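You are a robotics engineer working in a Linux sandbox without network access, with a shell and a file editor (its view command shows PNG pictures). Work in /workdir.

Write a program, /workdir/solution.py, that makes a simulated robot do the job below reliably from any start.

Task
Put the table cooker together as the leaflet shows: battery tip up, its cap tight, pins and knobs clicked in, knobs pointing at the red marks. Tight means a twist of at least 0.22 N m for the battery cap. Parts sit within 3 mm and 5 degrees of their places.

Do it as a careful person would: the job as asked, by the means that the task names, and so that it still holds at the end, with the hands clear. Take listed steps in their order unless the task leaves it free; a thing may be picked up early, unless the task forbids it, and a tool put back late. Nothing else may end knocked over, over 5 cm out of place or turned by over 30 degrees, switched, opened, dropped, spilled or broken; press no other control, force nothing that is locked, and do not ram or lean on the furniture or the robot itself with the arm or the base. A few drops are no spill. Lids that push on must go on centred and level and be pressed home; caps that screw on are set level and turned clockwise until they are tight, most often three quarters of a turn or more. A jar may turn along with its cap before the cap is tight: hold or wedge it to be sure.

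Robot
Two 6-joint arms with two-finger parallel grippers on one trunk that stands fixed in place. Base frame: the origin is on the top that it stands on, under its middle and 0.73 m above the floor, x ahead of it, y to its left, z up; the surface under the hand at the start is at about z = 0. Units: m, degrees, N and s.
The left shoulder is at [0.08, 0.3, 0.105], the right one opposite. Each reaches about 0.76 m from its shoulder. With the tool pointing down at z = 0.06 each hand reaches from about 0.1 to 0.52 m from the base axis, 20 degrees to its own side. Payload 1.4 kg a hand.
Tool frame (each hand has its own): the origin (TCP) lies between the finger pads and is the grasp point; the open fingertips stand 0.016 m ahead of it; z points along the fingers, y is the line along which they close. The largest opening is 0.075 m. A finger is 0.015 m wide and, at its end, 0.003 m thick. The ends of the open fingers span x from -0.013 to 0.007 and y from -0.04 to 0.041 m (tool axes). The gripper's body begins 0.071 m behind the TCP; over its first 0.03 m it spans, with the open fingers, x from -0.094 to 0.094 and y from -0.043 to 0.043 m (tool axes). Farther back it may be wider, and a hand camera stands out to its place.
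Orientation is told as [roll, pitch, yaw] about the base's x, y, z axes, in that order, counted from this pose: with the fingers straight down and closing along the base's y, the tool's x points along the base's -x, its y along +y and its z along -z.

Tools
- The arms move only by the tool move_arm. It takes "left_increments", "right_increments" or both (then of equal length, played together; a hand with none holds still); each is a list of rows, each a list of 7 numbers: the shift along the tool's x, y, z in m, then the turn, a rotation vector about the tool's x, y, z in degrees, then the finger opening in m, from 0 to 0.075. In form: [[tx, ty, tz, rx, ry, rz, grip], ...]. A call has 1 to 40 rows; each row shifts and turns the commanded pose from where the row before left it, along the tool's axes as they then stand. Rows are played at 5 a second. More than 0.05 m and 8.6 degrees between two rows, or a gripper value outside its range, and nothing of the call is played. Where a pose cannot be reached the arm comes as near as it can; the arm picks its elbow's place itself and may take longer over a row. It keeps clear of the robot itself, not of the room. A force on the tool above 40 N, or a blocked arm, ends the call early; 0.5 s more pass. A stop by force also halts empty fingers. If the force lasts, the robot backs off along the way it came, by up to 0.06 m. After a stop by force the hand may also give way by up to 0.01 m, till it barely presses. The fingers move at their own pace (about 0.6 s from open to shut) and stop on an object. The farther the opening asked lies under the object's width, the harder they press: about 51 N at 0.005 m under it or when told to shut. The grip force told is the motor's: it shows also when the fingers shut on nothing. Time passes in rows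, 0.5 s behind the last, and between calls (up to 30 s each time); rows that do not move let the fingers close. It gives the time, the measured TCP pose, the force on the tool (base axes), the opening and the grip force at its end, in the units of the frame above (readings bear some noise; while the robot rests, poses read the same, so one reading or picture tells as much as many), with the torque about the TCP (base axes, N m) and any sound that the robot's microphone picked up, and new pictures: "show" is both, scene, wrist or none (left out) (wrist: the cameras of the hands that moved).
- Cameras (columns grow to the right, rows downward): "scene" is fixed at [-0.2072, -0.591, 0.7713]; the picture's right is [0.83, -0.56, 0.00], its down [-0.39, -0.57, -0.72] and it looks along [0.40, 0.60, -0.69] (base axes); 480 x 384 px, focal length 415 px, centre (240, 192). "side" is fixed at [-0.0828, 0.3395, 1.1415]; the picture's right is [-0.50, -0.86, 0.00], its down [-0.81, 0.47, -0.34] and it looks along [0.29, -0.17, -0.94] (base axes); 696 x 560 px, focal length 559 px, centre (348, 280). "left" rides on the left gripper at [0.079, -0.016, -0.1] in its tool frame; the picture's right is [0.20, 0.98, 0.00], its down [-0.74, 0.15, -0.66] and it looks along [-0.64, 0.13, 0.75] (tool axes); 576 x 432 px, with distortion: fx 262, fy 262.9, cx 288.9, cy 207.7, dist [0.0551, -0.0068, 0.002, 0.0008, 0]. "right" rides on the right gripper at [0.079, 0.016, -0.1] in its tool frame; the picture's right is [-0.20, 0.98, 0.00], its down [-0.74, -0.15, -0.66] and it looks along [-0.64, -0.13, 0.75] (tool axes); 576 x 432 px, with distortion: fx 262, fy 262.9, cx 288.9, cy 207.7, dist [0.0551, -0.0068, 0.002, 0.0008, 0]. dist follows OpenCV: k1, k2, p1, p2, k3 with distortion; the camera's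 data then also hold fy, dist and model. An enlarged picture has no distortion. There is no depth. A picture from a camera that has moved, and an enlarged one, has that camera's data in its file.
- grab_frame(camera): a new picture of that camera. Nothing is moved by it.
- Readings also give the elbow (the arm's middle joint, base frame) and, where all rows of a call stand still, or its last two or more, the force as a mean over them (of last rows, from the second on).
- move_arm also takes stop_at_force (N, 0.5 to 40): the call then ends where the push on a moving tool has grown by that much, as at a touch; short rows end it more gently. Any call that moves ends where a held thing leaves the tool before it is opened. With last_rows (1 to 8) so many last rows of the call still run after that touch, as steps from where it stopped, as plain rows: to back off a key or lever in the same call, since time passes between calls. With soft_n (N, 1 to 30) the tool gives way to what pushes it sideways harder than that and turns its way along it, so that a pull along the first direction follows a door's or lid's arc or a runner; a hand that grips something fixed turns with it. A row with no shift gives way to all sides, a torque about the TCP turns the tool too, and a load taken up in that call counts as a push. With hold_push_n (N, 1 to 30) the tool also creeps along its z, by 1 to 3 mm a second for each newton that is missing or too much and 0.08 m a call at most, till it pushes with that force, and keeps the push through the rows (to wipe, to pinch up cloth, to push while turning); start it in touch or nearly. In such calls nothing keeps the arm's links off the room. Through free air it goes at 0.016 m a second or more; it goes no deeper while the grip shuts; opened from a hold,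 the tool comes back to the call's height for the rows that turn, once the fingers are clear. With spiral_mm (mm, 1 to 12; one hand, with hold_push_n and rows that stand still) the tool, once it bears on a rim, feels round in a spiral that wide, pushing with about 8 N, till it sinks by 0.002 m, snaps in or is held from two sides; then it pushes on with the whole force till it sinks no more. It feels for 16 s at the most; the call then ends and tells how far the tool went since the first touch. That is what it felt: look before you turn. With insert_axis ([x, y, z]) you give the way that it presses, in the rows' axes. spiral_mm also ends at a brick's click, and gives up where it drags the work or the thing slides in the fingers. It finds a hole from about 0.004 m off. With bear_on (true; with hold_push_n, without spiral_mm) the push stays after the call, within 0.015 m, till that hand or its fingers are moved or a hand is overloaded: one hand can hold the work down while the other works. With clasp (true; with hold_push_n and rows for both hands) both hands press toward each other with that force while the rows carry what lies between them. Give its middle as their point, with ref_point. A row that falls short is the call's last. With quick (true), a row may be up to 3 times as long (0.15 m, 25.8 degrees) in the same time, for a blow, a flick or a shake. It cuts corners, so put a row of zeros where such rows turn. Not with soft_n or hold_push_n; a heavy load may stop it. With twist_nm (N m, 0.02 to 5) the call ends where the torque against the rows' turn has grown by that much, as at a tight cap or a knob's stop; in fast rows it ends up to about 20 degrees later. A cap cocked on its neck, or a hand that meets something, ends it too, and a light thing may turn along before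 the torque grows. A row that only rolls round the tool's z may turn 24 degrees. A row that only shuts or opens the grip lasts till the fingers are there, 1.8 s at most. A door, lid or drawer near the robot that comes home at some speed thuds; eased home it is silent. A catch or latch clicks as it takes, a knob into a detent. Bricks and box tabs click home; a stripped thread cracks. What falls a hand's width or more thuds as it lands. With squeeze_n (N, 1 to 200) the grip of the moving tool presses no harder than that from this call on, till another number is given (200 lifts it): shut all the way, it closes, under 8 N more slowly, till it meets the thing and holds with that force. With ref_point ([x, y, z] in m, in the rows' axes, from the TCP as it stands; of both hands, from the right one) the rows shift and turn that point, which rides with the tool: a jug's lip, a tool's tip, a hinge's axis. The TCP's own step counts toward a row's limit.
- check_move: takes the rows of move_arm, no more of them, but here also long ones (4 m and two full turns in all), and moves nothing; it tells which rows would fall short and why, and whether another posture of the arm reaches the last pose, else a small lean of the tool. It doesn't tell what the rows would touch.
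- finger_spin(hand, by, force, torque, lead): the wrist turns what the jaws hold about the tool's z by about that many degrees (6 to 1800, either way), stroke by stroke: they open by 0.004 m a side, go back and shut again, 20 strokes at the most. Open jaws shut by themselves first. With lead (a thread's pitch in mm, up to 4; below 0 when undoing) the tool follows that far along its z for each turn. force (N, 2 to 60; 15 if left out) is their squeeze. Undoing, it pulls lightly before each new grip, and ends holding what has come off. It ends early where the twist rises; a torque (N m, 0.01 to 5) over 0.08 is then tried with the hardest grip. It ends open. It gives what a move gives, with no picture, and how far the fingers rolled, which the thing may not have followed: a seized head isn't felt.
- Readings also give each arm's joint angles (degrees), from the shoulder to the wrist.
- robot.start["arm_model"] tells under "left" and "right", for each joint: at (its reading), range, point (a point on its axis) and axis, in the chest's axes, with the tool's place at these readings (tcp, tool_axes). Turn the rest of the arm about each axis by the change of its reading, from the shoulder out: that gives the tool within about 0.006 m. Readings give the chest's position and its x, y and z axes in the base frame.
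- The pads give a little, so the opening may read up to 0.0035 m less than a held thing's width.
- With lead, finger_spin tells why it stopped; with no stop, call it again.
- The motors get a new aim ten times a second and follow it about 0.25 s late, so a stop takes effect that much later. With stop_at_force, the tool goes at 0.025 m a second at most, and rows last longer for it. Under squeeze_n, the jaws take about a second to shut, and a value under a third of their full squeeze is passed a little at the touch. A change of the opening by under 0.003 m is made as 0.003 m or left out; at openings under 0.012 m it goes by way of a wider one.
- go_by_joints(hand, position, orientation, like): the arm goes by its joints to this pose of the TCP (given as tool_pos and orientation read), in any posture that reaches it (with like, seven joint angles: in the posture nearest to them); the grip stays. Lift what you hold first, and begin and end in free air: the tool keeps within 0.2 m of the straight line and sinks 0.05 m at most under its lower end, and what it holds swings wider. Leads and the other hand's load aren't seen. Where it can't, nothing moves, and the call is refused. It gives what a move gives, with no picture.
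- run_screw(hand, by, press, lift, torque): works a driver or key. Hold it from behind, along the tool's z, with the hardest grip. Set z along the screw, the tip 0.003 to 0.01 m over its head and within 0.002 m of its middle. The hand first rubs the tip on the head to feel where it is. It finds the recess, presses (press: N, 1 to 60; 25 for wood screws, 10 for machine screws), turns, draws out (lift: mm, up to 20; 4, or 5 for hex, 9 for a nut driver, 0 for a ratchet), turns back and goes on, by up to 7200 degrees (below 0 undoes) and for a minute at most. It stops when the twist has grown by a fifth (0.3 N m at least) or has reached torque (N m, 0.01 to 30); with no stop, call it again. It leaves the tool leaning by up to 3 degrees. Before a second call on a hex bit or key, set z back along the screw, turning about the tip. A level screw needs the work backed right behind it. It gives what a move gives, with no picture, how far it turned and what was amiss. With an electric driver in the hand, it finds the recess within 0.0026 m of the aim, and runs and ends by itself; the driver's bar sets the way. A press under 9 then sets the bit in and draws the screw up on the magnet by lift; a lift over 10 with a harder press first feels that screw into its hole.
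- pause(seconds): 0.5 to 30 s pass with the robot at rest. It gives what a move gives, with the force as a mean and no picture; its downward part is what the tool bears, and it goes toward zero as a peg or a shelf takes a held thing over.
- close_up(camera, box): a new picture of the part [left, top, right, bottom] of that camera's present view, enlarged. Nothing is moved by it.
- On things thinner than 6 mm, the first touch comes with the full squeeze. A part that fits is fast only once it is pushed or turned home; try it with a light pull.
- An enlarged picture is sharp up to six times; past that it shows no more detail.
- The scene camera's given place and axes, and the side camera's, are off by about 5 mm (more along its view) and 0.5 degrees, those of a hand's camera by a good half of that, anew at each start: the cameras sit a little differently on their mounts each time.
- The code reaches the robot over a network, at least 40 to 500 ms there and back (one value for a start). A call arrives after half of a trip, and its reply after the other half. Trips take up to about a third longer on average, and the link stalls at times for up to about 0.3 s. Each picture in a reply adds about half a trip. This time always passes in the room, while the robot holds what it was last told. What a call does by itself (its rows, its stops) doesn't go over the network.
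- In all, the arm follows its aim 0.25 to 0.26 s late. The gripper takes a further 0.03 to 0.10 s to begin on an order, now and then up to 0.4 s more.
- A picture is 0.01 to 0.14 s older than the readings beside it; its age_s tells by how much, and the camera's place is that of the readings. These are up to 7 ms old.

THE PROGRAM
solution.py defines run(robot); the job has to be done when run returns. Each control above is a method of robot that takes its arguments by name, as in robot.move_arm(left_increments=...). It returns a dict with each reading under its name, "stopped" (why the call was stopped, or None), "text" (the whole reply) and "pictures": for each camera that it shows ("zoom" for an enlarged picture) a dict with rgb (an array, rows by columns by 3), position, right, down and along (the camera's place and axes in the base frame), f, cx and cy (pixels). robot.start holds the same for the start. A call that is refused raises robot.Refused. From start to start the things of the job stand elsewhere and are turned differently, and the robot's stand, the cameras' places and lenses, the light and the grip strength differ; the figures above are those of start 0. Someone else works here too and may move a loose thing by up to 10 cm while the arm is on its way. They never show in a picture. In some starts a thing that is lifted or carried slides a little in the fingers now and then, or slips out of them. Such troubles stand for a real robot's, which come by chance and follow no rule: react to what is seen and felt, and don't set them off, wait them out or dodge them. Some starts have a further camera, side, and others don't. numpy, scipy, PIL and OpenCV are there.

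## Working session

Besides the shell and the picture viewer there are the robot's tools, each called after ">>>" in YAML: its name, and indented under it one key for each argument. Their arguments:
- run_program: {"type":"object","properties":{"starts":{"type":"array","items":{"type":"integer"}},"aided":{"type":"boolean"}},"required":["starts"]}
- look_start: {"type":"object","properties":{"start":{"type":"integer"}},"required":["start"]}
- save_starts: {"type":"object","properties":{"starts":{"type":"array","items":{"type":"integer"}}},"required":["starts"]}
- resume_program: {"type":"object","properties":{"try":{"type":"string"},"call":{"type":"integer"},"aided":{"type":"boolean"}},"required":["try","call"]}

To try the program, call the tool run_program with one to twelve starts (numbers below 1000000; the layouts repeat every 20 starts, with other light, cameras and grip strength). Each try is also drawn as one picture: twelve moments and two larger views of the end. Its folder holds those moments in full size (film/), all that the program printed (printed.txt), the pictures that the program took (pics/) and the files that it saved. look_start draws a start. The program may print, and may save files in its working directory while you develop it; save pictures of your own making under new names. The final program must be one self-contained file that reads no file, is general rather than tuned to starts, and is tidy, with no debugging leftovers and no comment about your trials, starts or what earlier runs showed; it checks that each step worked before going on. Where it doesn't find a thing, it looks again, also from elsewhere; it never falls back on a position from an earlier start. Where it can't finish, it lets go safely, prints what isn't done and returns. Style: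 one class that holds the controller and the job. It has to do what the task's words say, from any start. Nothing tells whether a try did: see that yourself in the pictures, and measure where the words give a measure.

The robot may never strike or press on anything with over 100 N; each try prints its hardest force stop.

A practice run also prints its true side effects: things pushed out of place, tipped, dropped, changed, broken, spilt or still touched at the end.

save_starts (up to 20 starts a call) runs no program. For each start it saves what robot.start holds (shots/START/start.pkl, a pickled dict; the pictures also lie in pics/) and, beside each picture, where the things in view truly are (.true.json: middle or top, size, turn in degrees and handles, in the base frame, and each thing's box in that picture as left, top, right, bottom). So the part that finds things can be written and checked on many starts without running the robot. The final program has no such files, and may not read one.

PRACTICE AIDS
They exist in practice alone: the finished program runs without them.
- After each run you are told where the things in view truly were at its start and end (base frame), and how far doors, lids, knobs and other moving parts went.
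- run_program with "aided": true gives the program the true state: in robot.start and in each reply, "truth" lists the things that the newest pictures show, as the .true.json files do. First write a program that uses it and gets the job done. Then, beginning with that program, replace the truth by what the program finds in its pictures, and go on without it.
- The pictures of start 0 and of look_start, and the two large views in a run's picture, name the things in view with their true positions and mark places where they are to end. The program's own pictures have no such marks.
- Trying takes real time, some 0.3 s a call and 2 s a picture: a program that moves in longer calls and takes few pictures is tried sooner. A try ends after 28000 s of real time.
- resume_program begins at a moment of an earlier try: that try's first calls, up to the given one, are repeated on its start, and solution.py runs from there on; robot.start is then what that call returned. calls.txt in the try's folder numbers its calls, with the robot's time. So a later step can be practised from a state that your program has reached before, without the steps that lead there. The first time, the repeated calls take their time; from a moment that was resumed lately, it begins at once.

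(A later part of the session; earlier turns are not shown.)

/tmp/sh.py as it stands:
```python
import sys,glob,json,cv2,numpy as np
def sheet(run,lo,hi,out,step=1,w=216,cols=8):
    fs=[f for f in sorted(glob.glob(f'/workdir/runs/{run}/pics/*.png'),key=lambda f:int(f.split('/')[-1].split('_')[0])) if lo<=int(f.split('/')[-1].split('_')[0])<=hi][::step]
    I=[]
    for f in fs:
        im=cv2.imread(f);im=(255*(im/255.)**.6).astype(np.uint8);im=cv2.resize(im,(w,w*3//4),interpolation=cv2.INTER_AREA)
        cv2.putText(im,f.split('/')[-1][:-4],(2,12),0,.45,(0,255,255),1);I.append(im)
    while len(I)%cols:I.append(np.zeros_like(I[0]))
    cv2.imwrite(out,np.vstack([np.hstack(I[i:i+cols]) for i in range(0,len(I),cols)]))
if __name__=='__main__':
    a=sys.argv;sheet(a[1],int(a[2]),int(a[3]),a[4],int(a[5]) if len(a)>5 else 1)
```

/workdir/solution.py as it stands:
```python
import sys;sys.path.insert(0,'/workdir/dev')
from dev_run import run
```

>>> run_program:
  starts: [335,351,320,323]

```text
start 335: the program ran to its end; ended at 547 s after 255 calls; force stops 0; side effects: none; picture: runs/032_start335/film.png
truly, at the start (base frame, m): table cooker middle [0.346, 0.136, 0.044], turned -91.0 degrees; drip pan middle [0.205, -0.121, 0.009], turned -70.0 degrees; burner head middle [0.505, 0.509, 0.01], turned -140.0 degrees; inner flame crown middle [0.512, -0.259, 0.011], turned 124.0 degrees; brass flame ring middle [0.348, 0.425, 0.006], turned -90.0 degrees; flame ring cover middle [0.378, 0.507, 0.006], turned 63.0 degrees; crown cover middle [0.459, -0.279, 0.007], turned 40.0 degrees; wind guard middle [0.527, -0.127, 0.011], turned -91.0 degrees; pot rest middle [0.393, 0.343, 0.032], turned -92.0 degrees; pot rest middle [0.355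, 0.344, 0.032], turned -92.0 degrees; pot rest middle [0.317, 0.346, 0.032], turned -92.0 degrees; pot rest middle [0.279, 0.347, 0.032], turned -92.0 degrees; battery middle [0.486, -0.363, 0.031], turned -147.0 degrees; knob collar middle [0.159, -0.264, 0.004], turned -168.0 degrees; knob collar middle [0.255, -0.387, 0.004], turned -83.0 degrees; spark plug middle [0.232, 0.533, 0.006], turned 0.0 degrees
truly, at the end (base frame, m): table cooker middle [0.346, 0.136, 0.044], turned -91.0 degrees; drip pan middle [0.205, -0.121, 0.009], turned -70.0 degrees; burner head middle [0.505, 0.509, 0.01], turned -140.0 degrees; inner flame crown middle [0.512, -0.259, 0.011], turned 124.0 degrees; brass flame ring middle [0.348, 0.425, 0.006], turned -90.0 degrees; flame ring cover middle [0.378, 0.507, 0.006], turned 63.0 degrees; crown cover middle [0.459, -0.279, 0.007], turned 40.0 degrees; wind guard middle [0.527, -0.127, 0.011], turned -91.0 degrees; pot rest middle [0.393, 0.343, 0.032], turned -92.0 degrees; pot rest middle [0.355, 0.344, 0.032], turned -92.0 degrees; pot rest middle [0.317, 0.346, 0.032], turned -92.0 degrees; pot rest middle [0.279, 0.347, 0.032], turned -92.0 degrees; battery middle [0.486, -0.363, 0.031], turned -147.0 degrees; knob collar middle [0.159, -0.264, 0.004], turned -168.0 degrees; knob collar middle [0.255, -0.387, 0.004], turned -83.0 degrees; spark plug middle [0.31, 0.153, 0.08], turned -169.0 degrees
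forced raised place white pin [0.14 0.08 0.01] 0.049
A setback with the white pin: the left arm cannot get to the white pin.
not done: [] real 568

start 351: the program ran to its end; ended at 637 s after 307 calls; force stops 0; side effects: none; picture: runs/032_start351/film.png
truly, at the start (base frame, m): table cooker middle [0.329, 0.13, 0.044], turned -85.0 degrees; drip pan middle [0.251, -0.131, 0.009], turned -91.0 degrees; burner head middle [0.294, 0.486, 0.01], turned 173.0 degrees; inner flame crown middle [0.299, -0.405, 0.011], turned 111.0 degrees; brass flame ring middle [0.378, 0.512, 0.006], turned -93.0 degrees; flame ring cover middle [0.388, 0.414, 0.006], turned 122.0 degrees; crown cover middle [0.461, -0.273, 0.007], turned 44.0 degrees; wind guard middle [0.503, -0.134, 0.011], turned 77.0 degrees; pot rest middle [0.453, 0.329, 0.032], turned -90.0 degrees; pot rest middle [0.415, 0.329, 0.032], turned -90.0 degrees; pot rest middle [0.377, 0.329, 0.032], turned -90.0 degrees; pot rest middle [0.339, 0.329, 0.032], turned -90.0 degrees; battery middle [0.434, -0.365, 0.031], turned -17.0 degrees; knob collar middle [0.115, -0.176, 0.004], turned -28.0 degrees; knob collar middle [0.276, -0.322, 0.004], turned 163.0 degrees; spark plug middle [0.496, 0.18, 0.006], turned -150.0 degrees
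truly, at the end (base frame, m): table cooker middle [0.329, 0.13, 0.044], turned -85.0 degrees; drip pan middle [0.251, -0.131, 0.009], turned -91.0 degrees; burner head middle [0.294, 0.486, 0.01], turned 173.0 degrees; inner flame crown middle [0.299, -0.405, 0.011], turned 111.0 degrees; brass flame ring middle [0.378, 0.512, 0.006], turned -93.0 degrees; flame ring cover middle [0.388, 0.414, 0.006], turned 122.0 degrees; crown cover middle [0.461, -0.273, 0.007], turned 44.0 degrees; wind guard middle [0.503, -0.134, 0.011], turned 77.0 degrees; pot rest middle [0.453, 0.329, 0.032], turned -90.0 degrees; pot rest middle [0.415, 0.329, 0.032], turned -90.0 degrees; pot rest middle [0.377, 0.329, 0.032], turned -90.0 degrees; pot rest middle [0.339, 0.329, 0.032], turned -90.0 degrees; battery middle [0.434, -0.365, 0.031], turned -17.0 degrees; knob collar middle [0.115, -0.176, 0.004], turned -28.0 degrees; knob collar middle [0.276, -0.322, 0.004], turned 163.0 degrees; spark plug middle [0.291, 0.143, 0.08], turned -120.0 degrees
forced raised place white pin [0.45 0.21 0.01] 0.049
not done: [] real 656

start 320: the program ran to its end; ended at 917 s after 425 calls; force stops 0; side effects: ck spark is still touched; ck spark does not stay where it was left; picture: runs/032_start320/film.png
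truly, at the start (base frame, m): table cooker middle [0.268, 0.17, 0.044], turned -87.0 degrees; drip pan middle [0.201, -0.1, 0.009], turned -94.0 degrees; burner head middle [-0.035, 0.418, 0.01], turned 75.0 degrees; inner flame crown middle [0.168, -0.331, 0.011], turned -174.0 degrees; brass flame ring middle [0.281, 0.522, 0.006], turned 103.0 degrees; flame ring cover middle [0.459, 0.523, 0.006], turned 173.0 degrees; crown cover middle [-0.067, -0.226, 0.007], turned 153.0 degrees; wind guard middle [0.411, -0.06, 0.011], turned -89.0 degrees; pot rest middle [0.378, 0.418, 0.032], turned -82.0 degrees; pot rest middle [0.341, 0.413, 0.032], turned -82.0 degrees; pot rest middle [0.303, 0.407, 0.032], turned -82.0 degrees; pot rest middle [0.265, 0.402, 0.032], turned -82.0 degrees; battery middle [0.405, -0.284, 0.031], turned -100.0 degrees; knob collar middle [0.261, -0.238, 0.004], turned -21.0 degrees; knob collar middle [0.461, -0.214, 0.004], turned -124.0 degrees; spark plug middle [0.102, 0.552, 0.006], turned -106.0 degrees
truly, at the end (base frame, m): table cooker middle [0.268, 0.17, 0.044], turned -87.0 degrees; drip pan middle [0.201, -0.1, 0.009], turned -94.0 degrees; burner head middle [-0.035, 0.418, 0.01], turned 75.0 degrees; inner flame crown middle [0.168, -0.331, 0.011], turned -174.0 degrees; brass flame ring middle [0.281, 0.522, 0.006], turned 103.0 degrees; flame ring cover middle [0.459, 0.523, 0.006], turned 173.0 degrees; crown cover middle [-0.067, -0.226, 0.007], turned 153.0 degrees; wind guard middle [0.411, -0.06, 0.011], turned -89.0 degrees; pot rest middle [0.378, 0.418, 0.032], turned -82.0 degrees; pot rest middle [0.341, 0.413, 0.032], turned -82.0 degrees; pot rest middle [0.303, 0.407, 0.032], turned -82.0 degrees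; pot rest middle [0.265, 0.402, 0.032], turned -82.0 degrees; battery middle [0.405, -0.284, 0.031], turned -100.0 degrees; knob collar middle [0.261, -0.238, 0.004], turned -21.0 degrees; knob collar middle [0.461, -0.214, 0.004], turned -124.0 degrees; spark plug middle [0.23, 0.184, 0.084], turned 3.0 degrees
forced raised place white pin [0.18 0.57 0.01] 0.049
A setback with the white pin: the fingers do not get round the white pin.
A setback with the white pin: the white pin does not go in.
"/workdir/dev/dev_run.py", line 96, in call
    if time.time()-s.t0>s.limit: raise Quit('real time limit')
                                 ^^^^^^^^^^^^^^^^^^^^^^^^^^^^^
dev_run.Quit: real time limit

not done: [2] real 1081

start 323: the program ran to its end; ended at 441 s after 225 calls; force stops 0; side effects: none; picture: runs/032_start323/film.png
truly, at the start (base frame, m): table cooker middle [0.298, 0.128, 0.044], turned -86.0 degrees; drip pan middle [0.283, -0.125, 0.009], turned -90.0 degrees; burner head middle [0.231, 0.508, 0.01], turned 12.0 degrees; inner flame crown middle [0.495, -0.252, 0.011], turned 33.0 degrees; brass flame ring middle [0.334, 0.463, 0.006], turned -117.0 degrees; flame ring cover middle [0.181, 0.362, 0.006], turned 130.0 degrees; crown cover middle [0.161, -0.277, 0.007], turned 14.0 degrees; wind guard middle [0.492, -0.119, 0.011], turned -94.0 degrees; pot rest middle [0.466, 0.352, 0.032], turned -89.0 degrees; pot rest middle [0.428, 0.351, 0.032], turned -89.0 degrees; pot rest middle [0.39, 0.35, 0.032], turned -89.0 degrees; pot rest middle [0.352, 0.349, 0.032], turned -89.0 degrees; battery middle [0.463, -0.323, 0.031], turned -53.0 degrees; knob collar middle [0.151, -0.065, 0.004], turned 161.0 degrees;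 knob collar middle [0.055, -0.149, 0.004], turned -41.0 degrees; spark plug middle [0.562, 0.518, 0.006], turned -152.0 degrees
truly, at the end (base frame, m): table cooker middle [0.298, 0.128, 0.044], turned -86.0 degrees; drip pan middle [0.283, -0.125, 0.009], turned -90.0 degrees; burner head middle [0.231, 0.508, 0.01], turned 12.0 degrees; inner flame crown middle [0.495, -0.252, 0.011], turned 33.0 degrees; brass flame ring middle [0.334, 0.463, 0.006], turned -117.0 degrees; flame ring cover middle [0.181, 0.362, 0.006], turned 130.0 degrees; crown cover middle [0.161, -0.277, 0.007], turned 14.0 degrees; wind guard middle [0.492, -0.119, 0.011], turned -94.0 degrees; pot rest middle [0.466, 0.352, 0.032], turned -89.0 degrees; pot rest middle [0.428, 0.351, 0.032], turned -89.0 degrees; pot rest middle [0.39, 0.35, 0.032], turned -89.0 degrees; pot rest middle [0.352, 0.349, 0.032], turned -89.0 degrees; battery middle [0.463, -0.323, 0.031], turned -53.0 degrees; knob collar middle [0.151, -0.065, 0.004], turned 161.0 degrees; knob collar middle [0.055, -0.149, 0.004], turned -41.0 degrees; spark plug middle [0.26, 0.141, 0.08], turned 103.0 degrees
forced raised place white pin [0.5  0.52 0.01] 0.049
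not done: [] real 448
```

```bash
cd /workdir; cp dev/job_v032.py solution.py; wc -l solution.py; grep -E "PLAN|! advance|Traceback|STOPPED|vs plan|pressed|< put|set_down" runs/032_start320/log.txt | cut -c1-190 | head -70
```

```text
2713 solution.py
 143   PLAN white pin  left final=False c3.4 t120 [98.6 536.6 5.5 yaw 75.4 tilt 90.0] -> [329.3 108.3 61.5 yaw 63.3 tilt 90.0] cpu 8
 156    load change [-0.4  0.1 -0.3  0.1 -0.1  0. ] vs plan (tool) [0.7 0.1 0.2] opening 9.5
 156    PLAN held final=False c0.6 [183.6 574.0 5.5 yaw 110.0 tilt 90.0]
 160    load change [-0.   0.   0.   0.   0.1 -0. ] vs plan (tool) [0.7 0.2 0.2] opening 9.5
 160    > set_down left [183.6 574.0 5.5 yaw 110.0 tilt 90.0] 
 167   < put True cpu 0.3
 167   PLAN white pin  left final=False c5.2 t90 [183.6 574.0 5.5 yaw -70.0 tilt 90.0] -> [88.7 535.1 5.5 yaw 150.0 tilt 90.0] cpu 3
 173  ! advance: RuntimeError('the fingers do not get round the white pin')
 177   PLAN white pin  left final=False c8.4 t110 [183.6 574.0 5.5 yaw 110.0 tilt 90.0] -> [219.3 42.6 61.5 yaw 43.3 tilt 90.0] cpu 3
 191    load change [-0.4  0.1 -0.3 -0.1 -0.1  0. ] vs plan (tool) [1.5 0.1 1.9] opening 9.7
 195    load change [ 0.   0.   0.   0.1 -0.  -0. ] vs plan (tool) [1.5 0.1 1.9] opening 9.7
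 195    > set_down left [219.3 42.6 61.5 yaw 43.3 tilt 90.0] 
 204   < put True cpu 0.7
 204   PLAN white pin  left final=True c3.2 t-50 [219.3 42.6 61.5 yaw 159.9 tilt 90.0] -> [231.4 183.8 62.0 yaw -166.7 tilt 0.0] cpu 1
 216    load change [ 0.7 -0.  -0.6 -0.1  0.1  0. ] vs plan (tool) [-0.8 -0.2  1. ] opening 9.7
 220    load change [-0.1  0.2 -0.4  0.3 -0.1  0. ] vs plan (tool) [-1.1  0.   1.3] opening 9.7
 224     load change [-0.   0.1 -0.   0.2  0.  -0. ] vs plan (tool) [-1.1  0.1  1.4] opening 9.7
 232      pressed F [-0.9, -0.3, 2.1] lead [ 0.03 -0.23  0.17 -0.88  0.7   0.47]
 237     load change [ 0.6  0.   0.  -0.  -1.5  0. ] vs plan (tool) [-1.5  0.1  0.9] opening 9.7
 254      pressed F [0.5, 0.1, 0.8] lead [ 0.12 -0.18  0.03 -0.71  0.61  0.31]
 259     load change [ 0.7 -0.   0.1 -0.1 -1.6  0. ] vs plan (tool) [-1.8  0.1  0.3] opening 9.7
 275      pressed F [0.0, 0.8, 1.7] lead [-0.08 -0.12  0.02 -0.46  0.58  0.12]
 278  ! advance: RuntimeError('the white pin does not go in')
 280   PLAN held final=False c1.2 [373.3 -191.2 5.5 yaw -103.4 tilt 90.0]
 284    load change [ 0.2 -0.2  0.4 -0.2 -0.2  0. ] vs plan (tool) [-1.6 -0.1 -0.1] opening 9.7
 284    > set_down left [373.3 -191.2 5.5 yaw -103.4 tilt 90.0] 
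 292   < put True cpu 0.5
 294   PLAN white pin  left final=True c5.9 t-45 [373.3 -191.2 5.5 yaw -130.0 tilt 90.0] -> [231.4 183.8 62.0 yaw 103.3 tilt 0.0] cpu 2
 300     PLAN hemmed 2 True
 300   PLAN white pin  right final=False c1.6 t70 [374.6 -195.3 5.5 yaw 140.1 tilt 90.0] -> [244.4 105.4 61.5 yaw -176.7 tilt 90.0] cpu 13
 313    load change [ 0.4 -0.2 -0.3  0.  -0.2 -0. ] vs plan (tool) [ 0.1 -0.2  1. ] opening 9.7
 317    load change [-0.3  0.  -0.1 -0.1  0.5  0. ] vs plan (tool) [ 0.3 -0.2  0.8] opening 9.7
 317    > set_down right [244.4 105.4 61.5 yaw -176.7 tilt 90.0] 
 325   < put True cpu 0.3
 325   PLAN white pin  left final=True c3.7 t-40 [244.4 105.4 61.5 yaw -60.1 tilt 90.0] -> [231.4 183.8 62.0 yaw 103.3 tilt 0.0] cpu 2
 338    load change [ 0.9  0.3  1.   0.4 -0.2  0. ] vs plan (tool) [ 0.8  0.4 -0.8] opening 9.7
 342    load change [-0.2 -0.3  0.7 -0.4  0.5 -0. ] vs plan (tool) [ 1.4  0.1 -1.3] opening 9.7
 347     load change [-0.4 -0.7 -0.2 -1.4  0.7 -0. ] vs plan (tool) [ 1.6 -0.6 -0.9] opening 9.7
 397      pressed F [-2.7, 1.3, 22.4] lead [ -0.04   1.78   3.78  -0.18 -19.15  -0.09]
 402     load change [ 0.9  0.8  0.2  1.5 -2.1 -0. ] vs plan (tool) [ 1.   0.2 -1.6] opening 9.7
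 425  ! advance: Quit('real time limit')
 425 Traceback (most recent call last):
```

```bash
cd /workdir; python /tmp/sh.py 032_start320 190 520 /tmp/a.png; mkdir -p /tmp/solo && cp solution.py /tmp/solo/ && cd /tmp/solo && python -c "import solution; print(solution.run, solution.CookerJob)"; grep -n -i -E "open\(|pickle|truth|/workdir|sys\.|\bstart [0-9]|trial|debug|TODO" solution.py; head -24 solution.py; cd /workdir/dev; python lint.py; diff job_v031.py ../solution.py | grep -c '^>'
```

```text
<function run at 0x7f81860fab60> <class 'solution.CookerJob'>
"""Put the table cooker together as its leaflet shows.

The hand cameras find the things by colour and measure them by fitting their
edges. Views of the cooker calibrate both arms. Each part is then fetched with
a planned grasp, lined up over its seat, eased in and checked in a picture.
Lengths are in metres and angles in radians; shapes are drawn in millimetres.
"""
import re
from contextlib import suppress
from itertools import product
from types import SimpleNamespace as Record

import cv2
import numpy as np
from scipy.optimize import least_squares
from scipy.sparse.csgraph import dijkstra
from scipy.spatial import ConvexHull, cKDTree
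from scipy.spatial.transform import Rotation

MM, DEG = 1e-3, np.pi / 180
X, Y, Z = np.eye(3)
norm, inv = np.linalg.norm, np.linalg.inv


2713 lines
6
```

View /tmp/a.png

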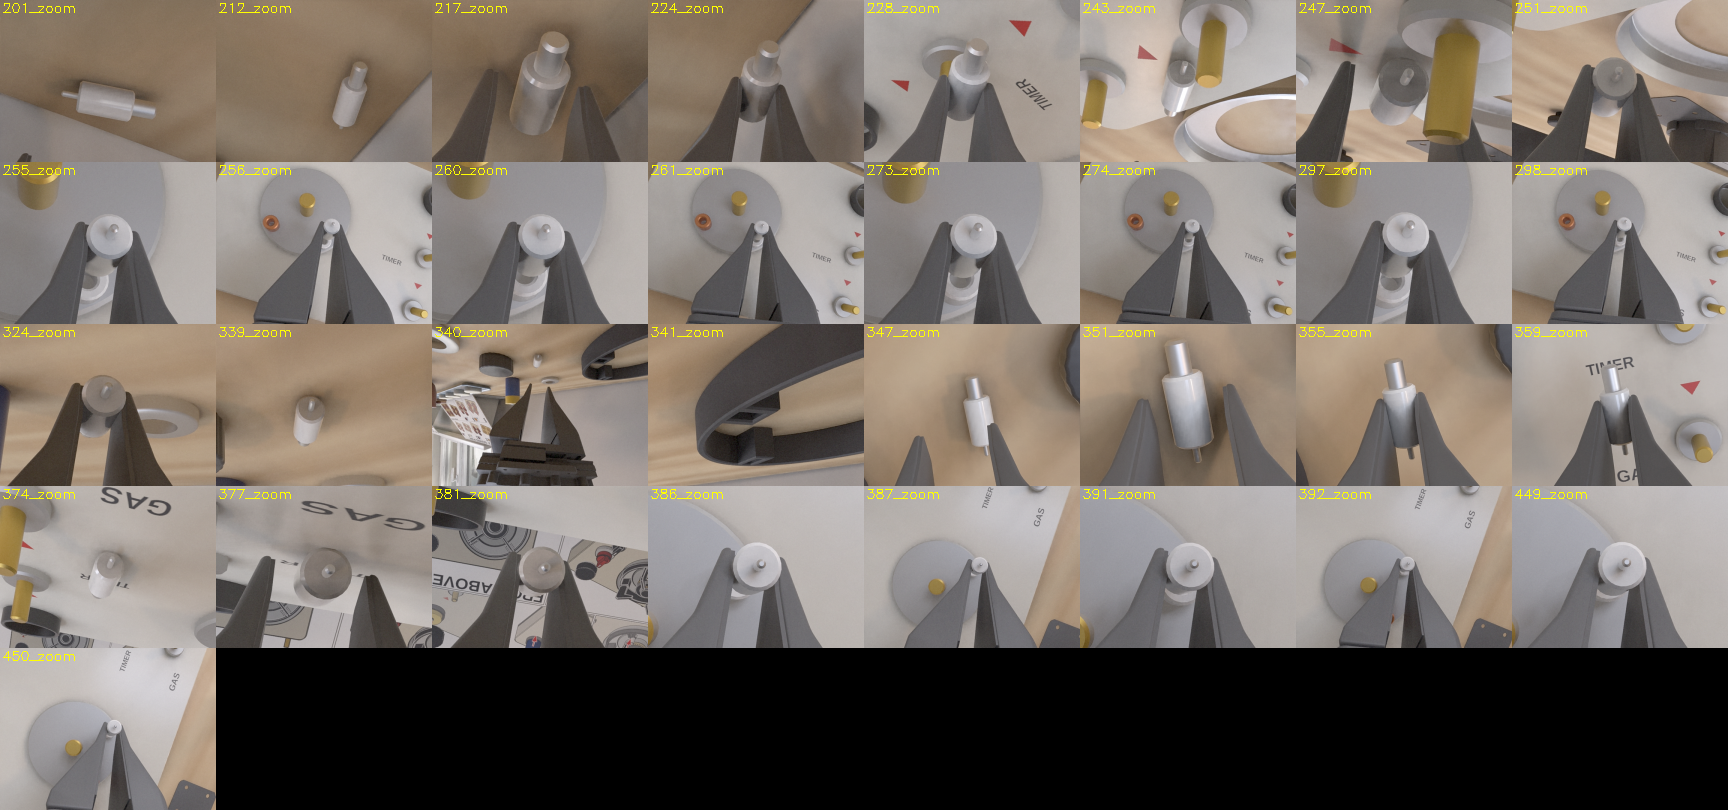

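```bash
cd /workdir; cat > /tmp/e.py <<'EOF'
import glob,cv2,numpy as np
I=[]
for d in sorted(glob.glob('runs/03[01]_start*')):
    s=d[-3:]
    if s in('304','311','315'):continue
    fs=sorted(glob.glob(d+'/pics/*.png'),key=lambda f:int(f.split('/')[-1].split('_')[0]))
    for f in (fs[-1],):
        im=cv2.imread(f);im=(255*(im/255.)**.6).astype(np.uint8);im=cv2.resize(im,(400,300),interpolation=cv2.INTER_AREA);cv2.putText(im,s,(2,16),0,.6,(0,255,255),2);I.append(im)
while len(I)%4:I.append(np.zeros_like(I[0]))
cv2.imwrite('/tmp/a.png',np.vstack([np.hstack(I[i:i+4]) for i in range(0,len(I),4)]))
I=[]
for d in sorted(glob.glob('runs/03[01]_start*')):
    s=d[-3:]
    if s in('304','311','315'):continue
    im=cv2.imread(d+'/film.png')[400:600,995:1245];im=cv2.resize(im,(425,340),interpolation=cv2.INTER_CUBIC);cv2.putText(im,s,(2,16),0,.6,(0,255,255),2);I.append(im)
while len(I)%4:I.append(np.zeros_like(I[0]))
cv2.imwrite('/tmp/b.png',np.vstack([np.hstack(I[i:i+4]) for i in range(0,len(I),4)]))
EOF
python /tmp/e.py; ls runs/030_start300/film | tail -4; cmp solution.py dev/job_v032.py && echo same
```

```text
08_1369s.png
09_1611s.png
10_1986s.png
11_2331s.png
same
```

View /tmp/a.png

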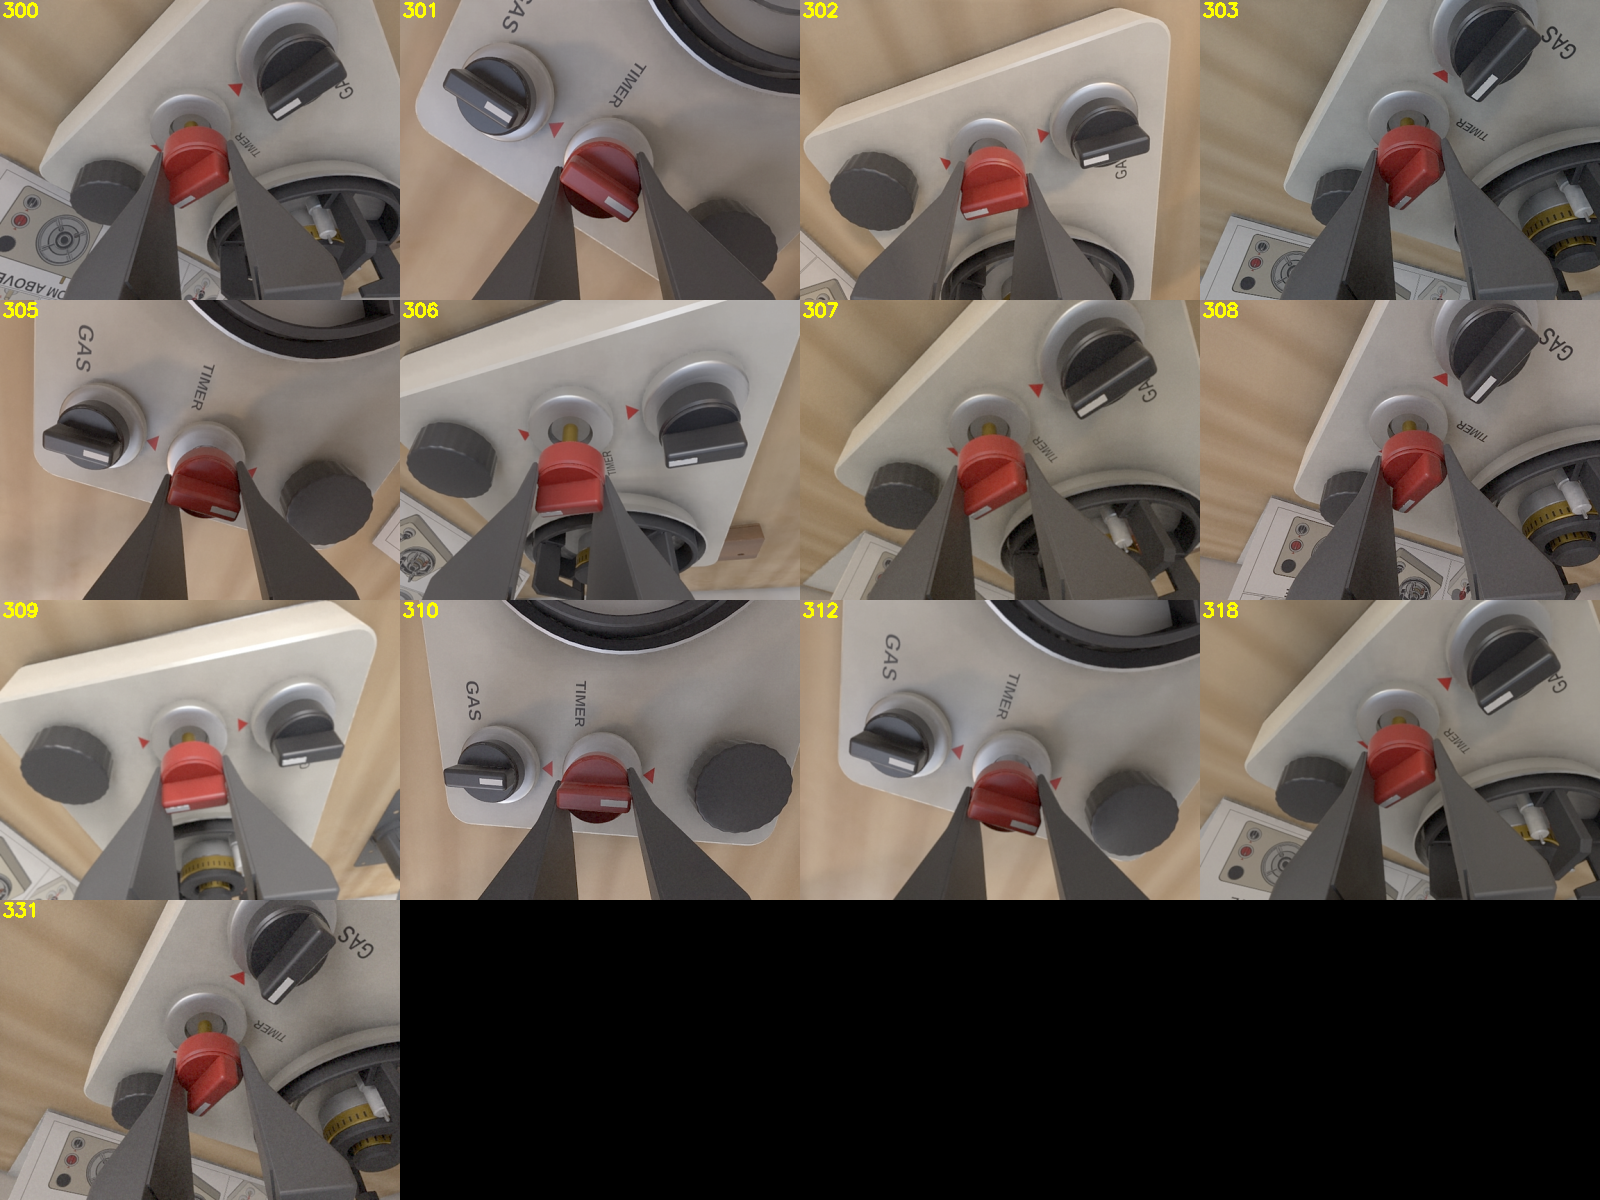

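View /tmp/b.png

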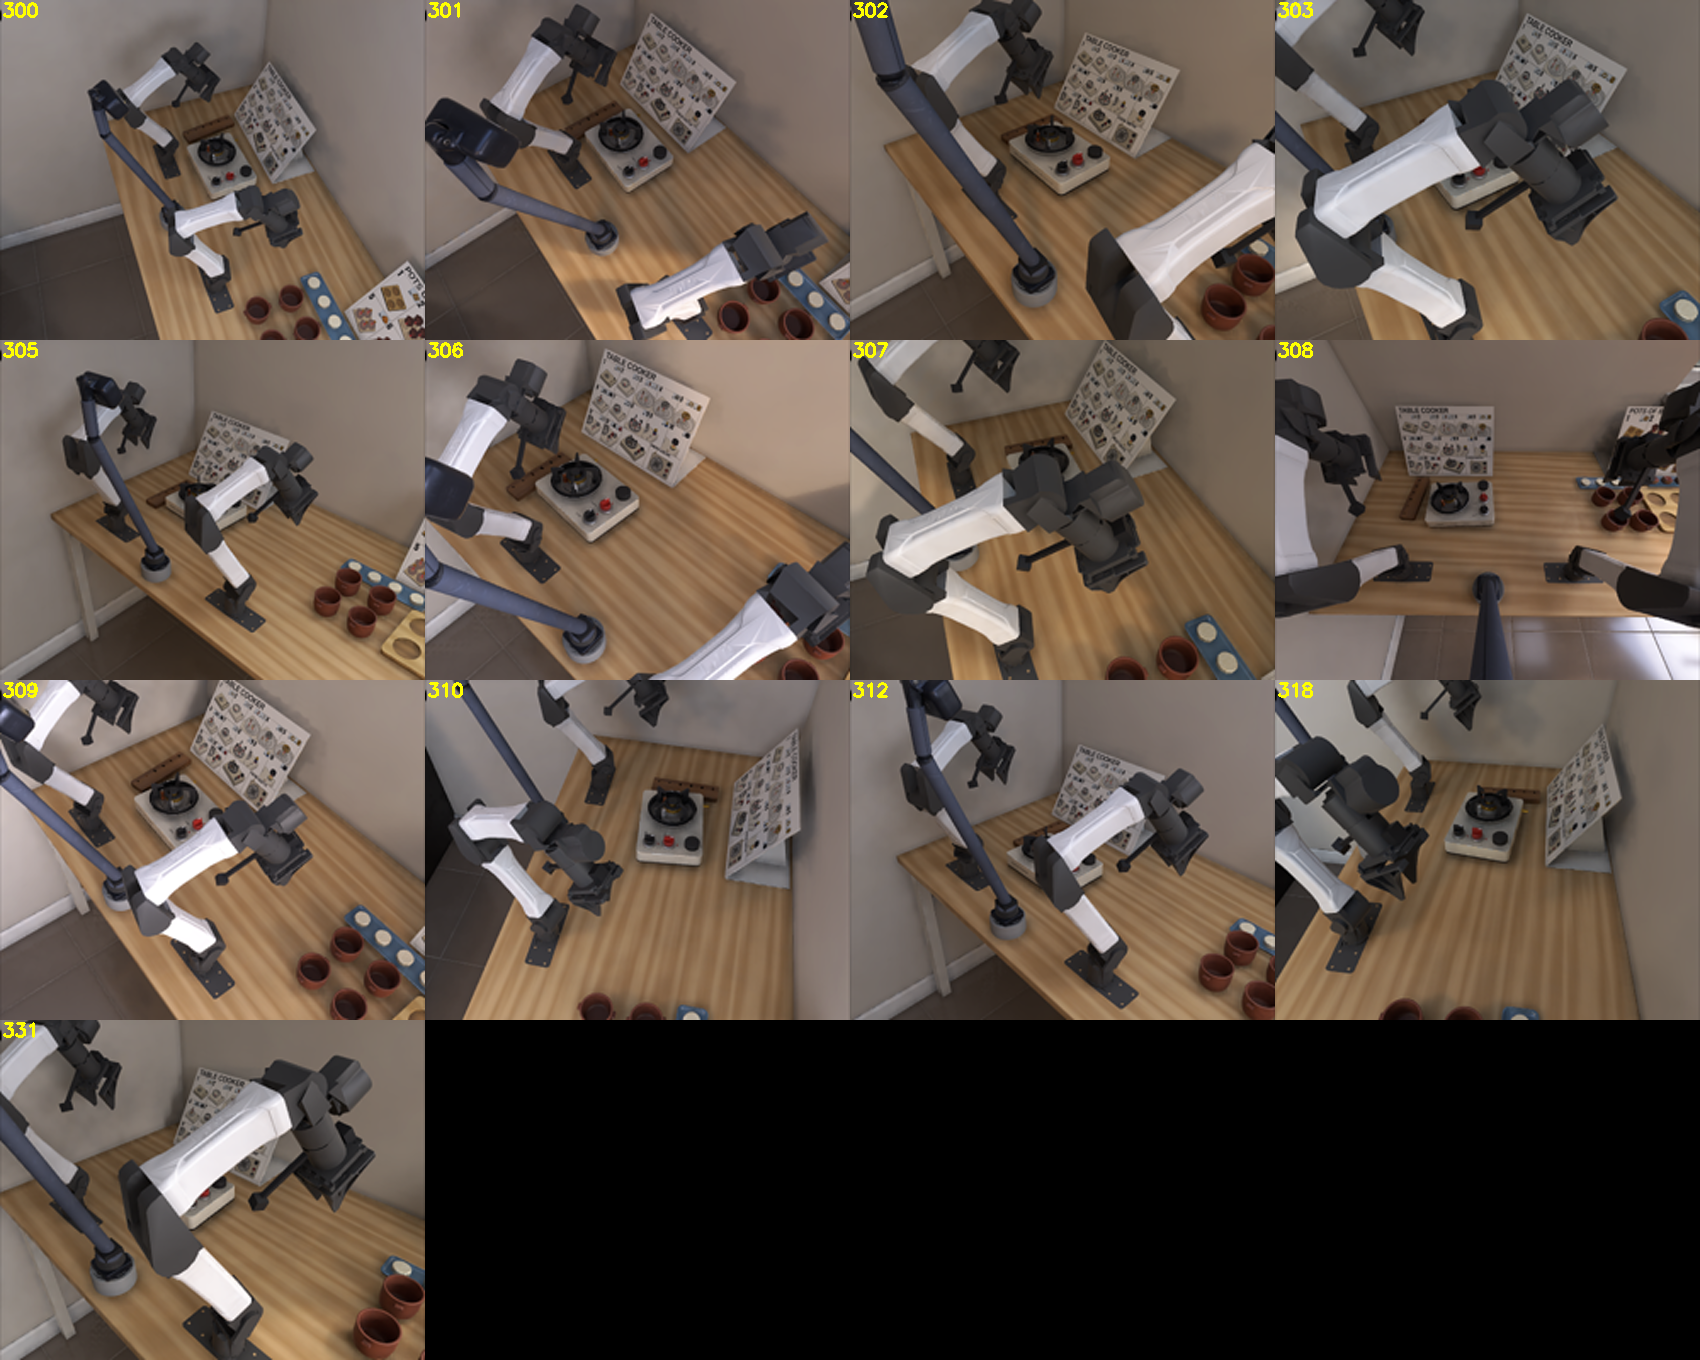

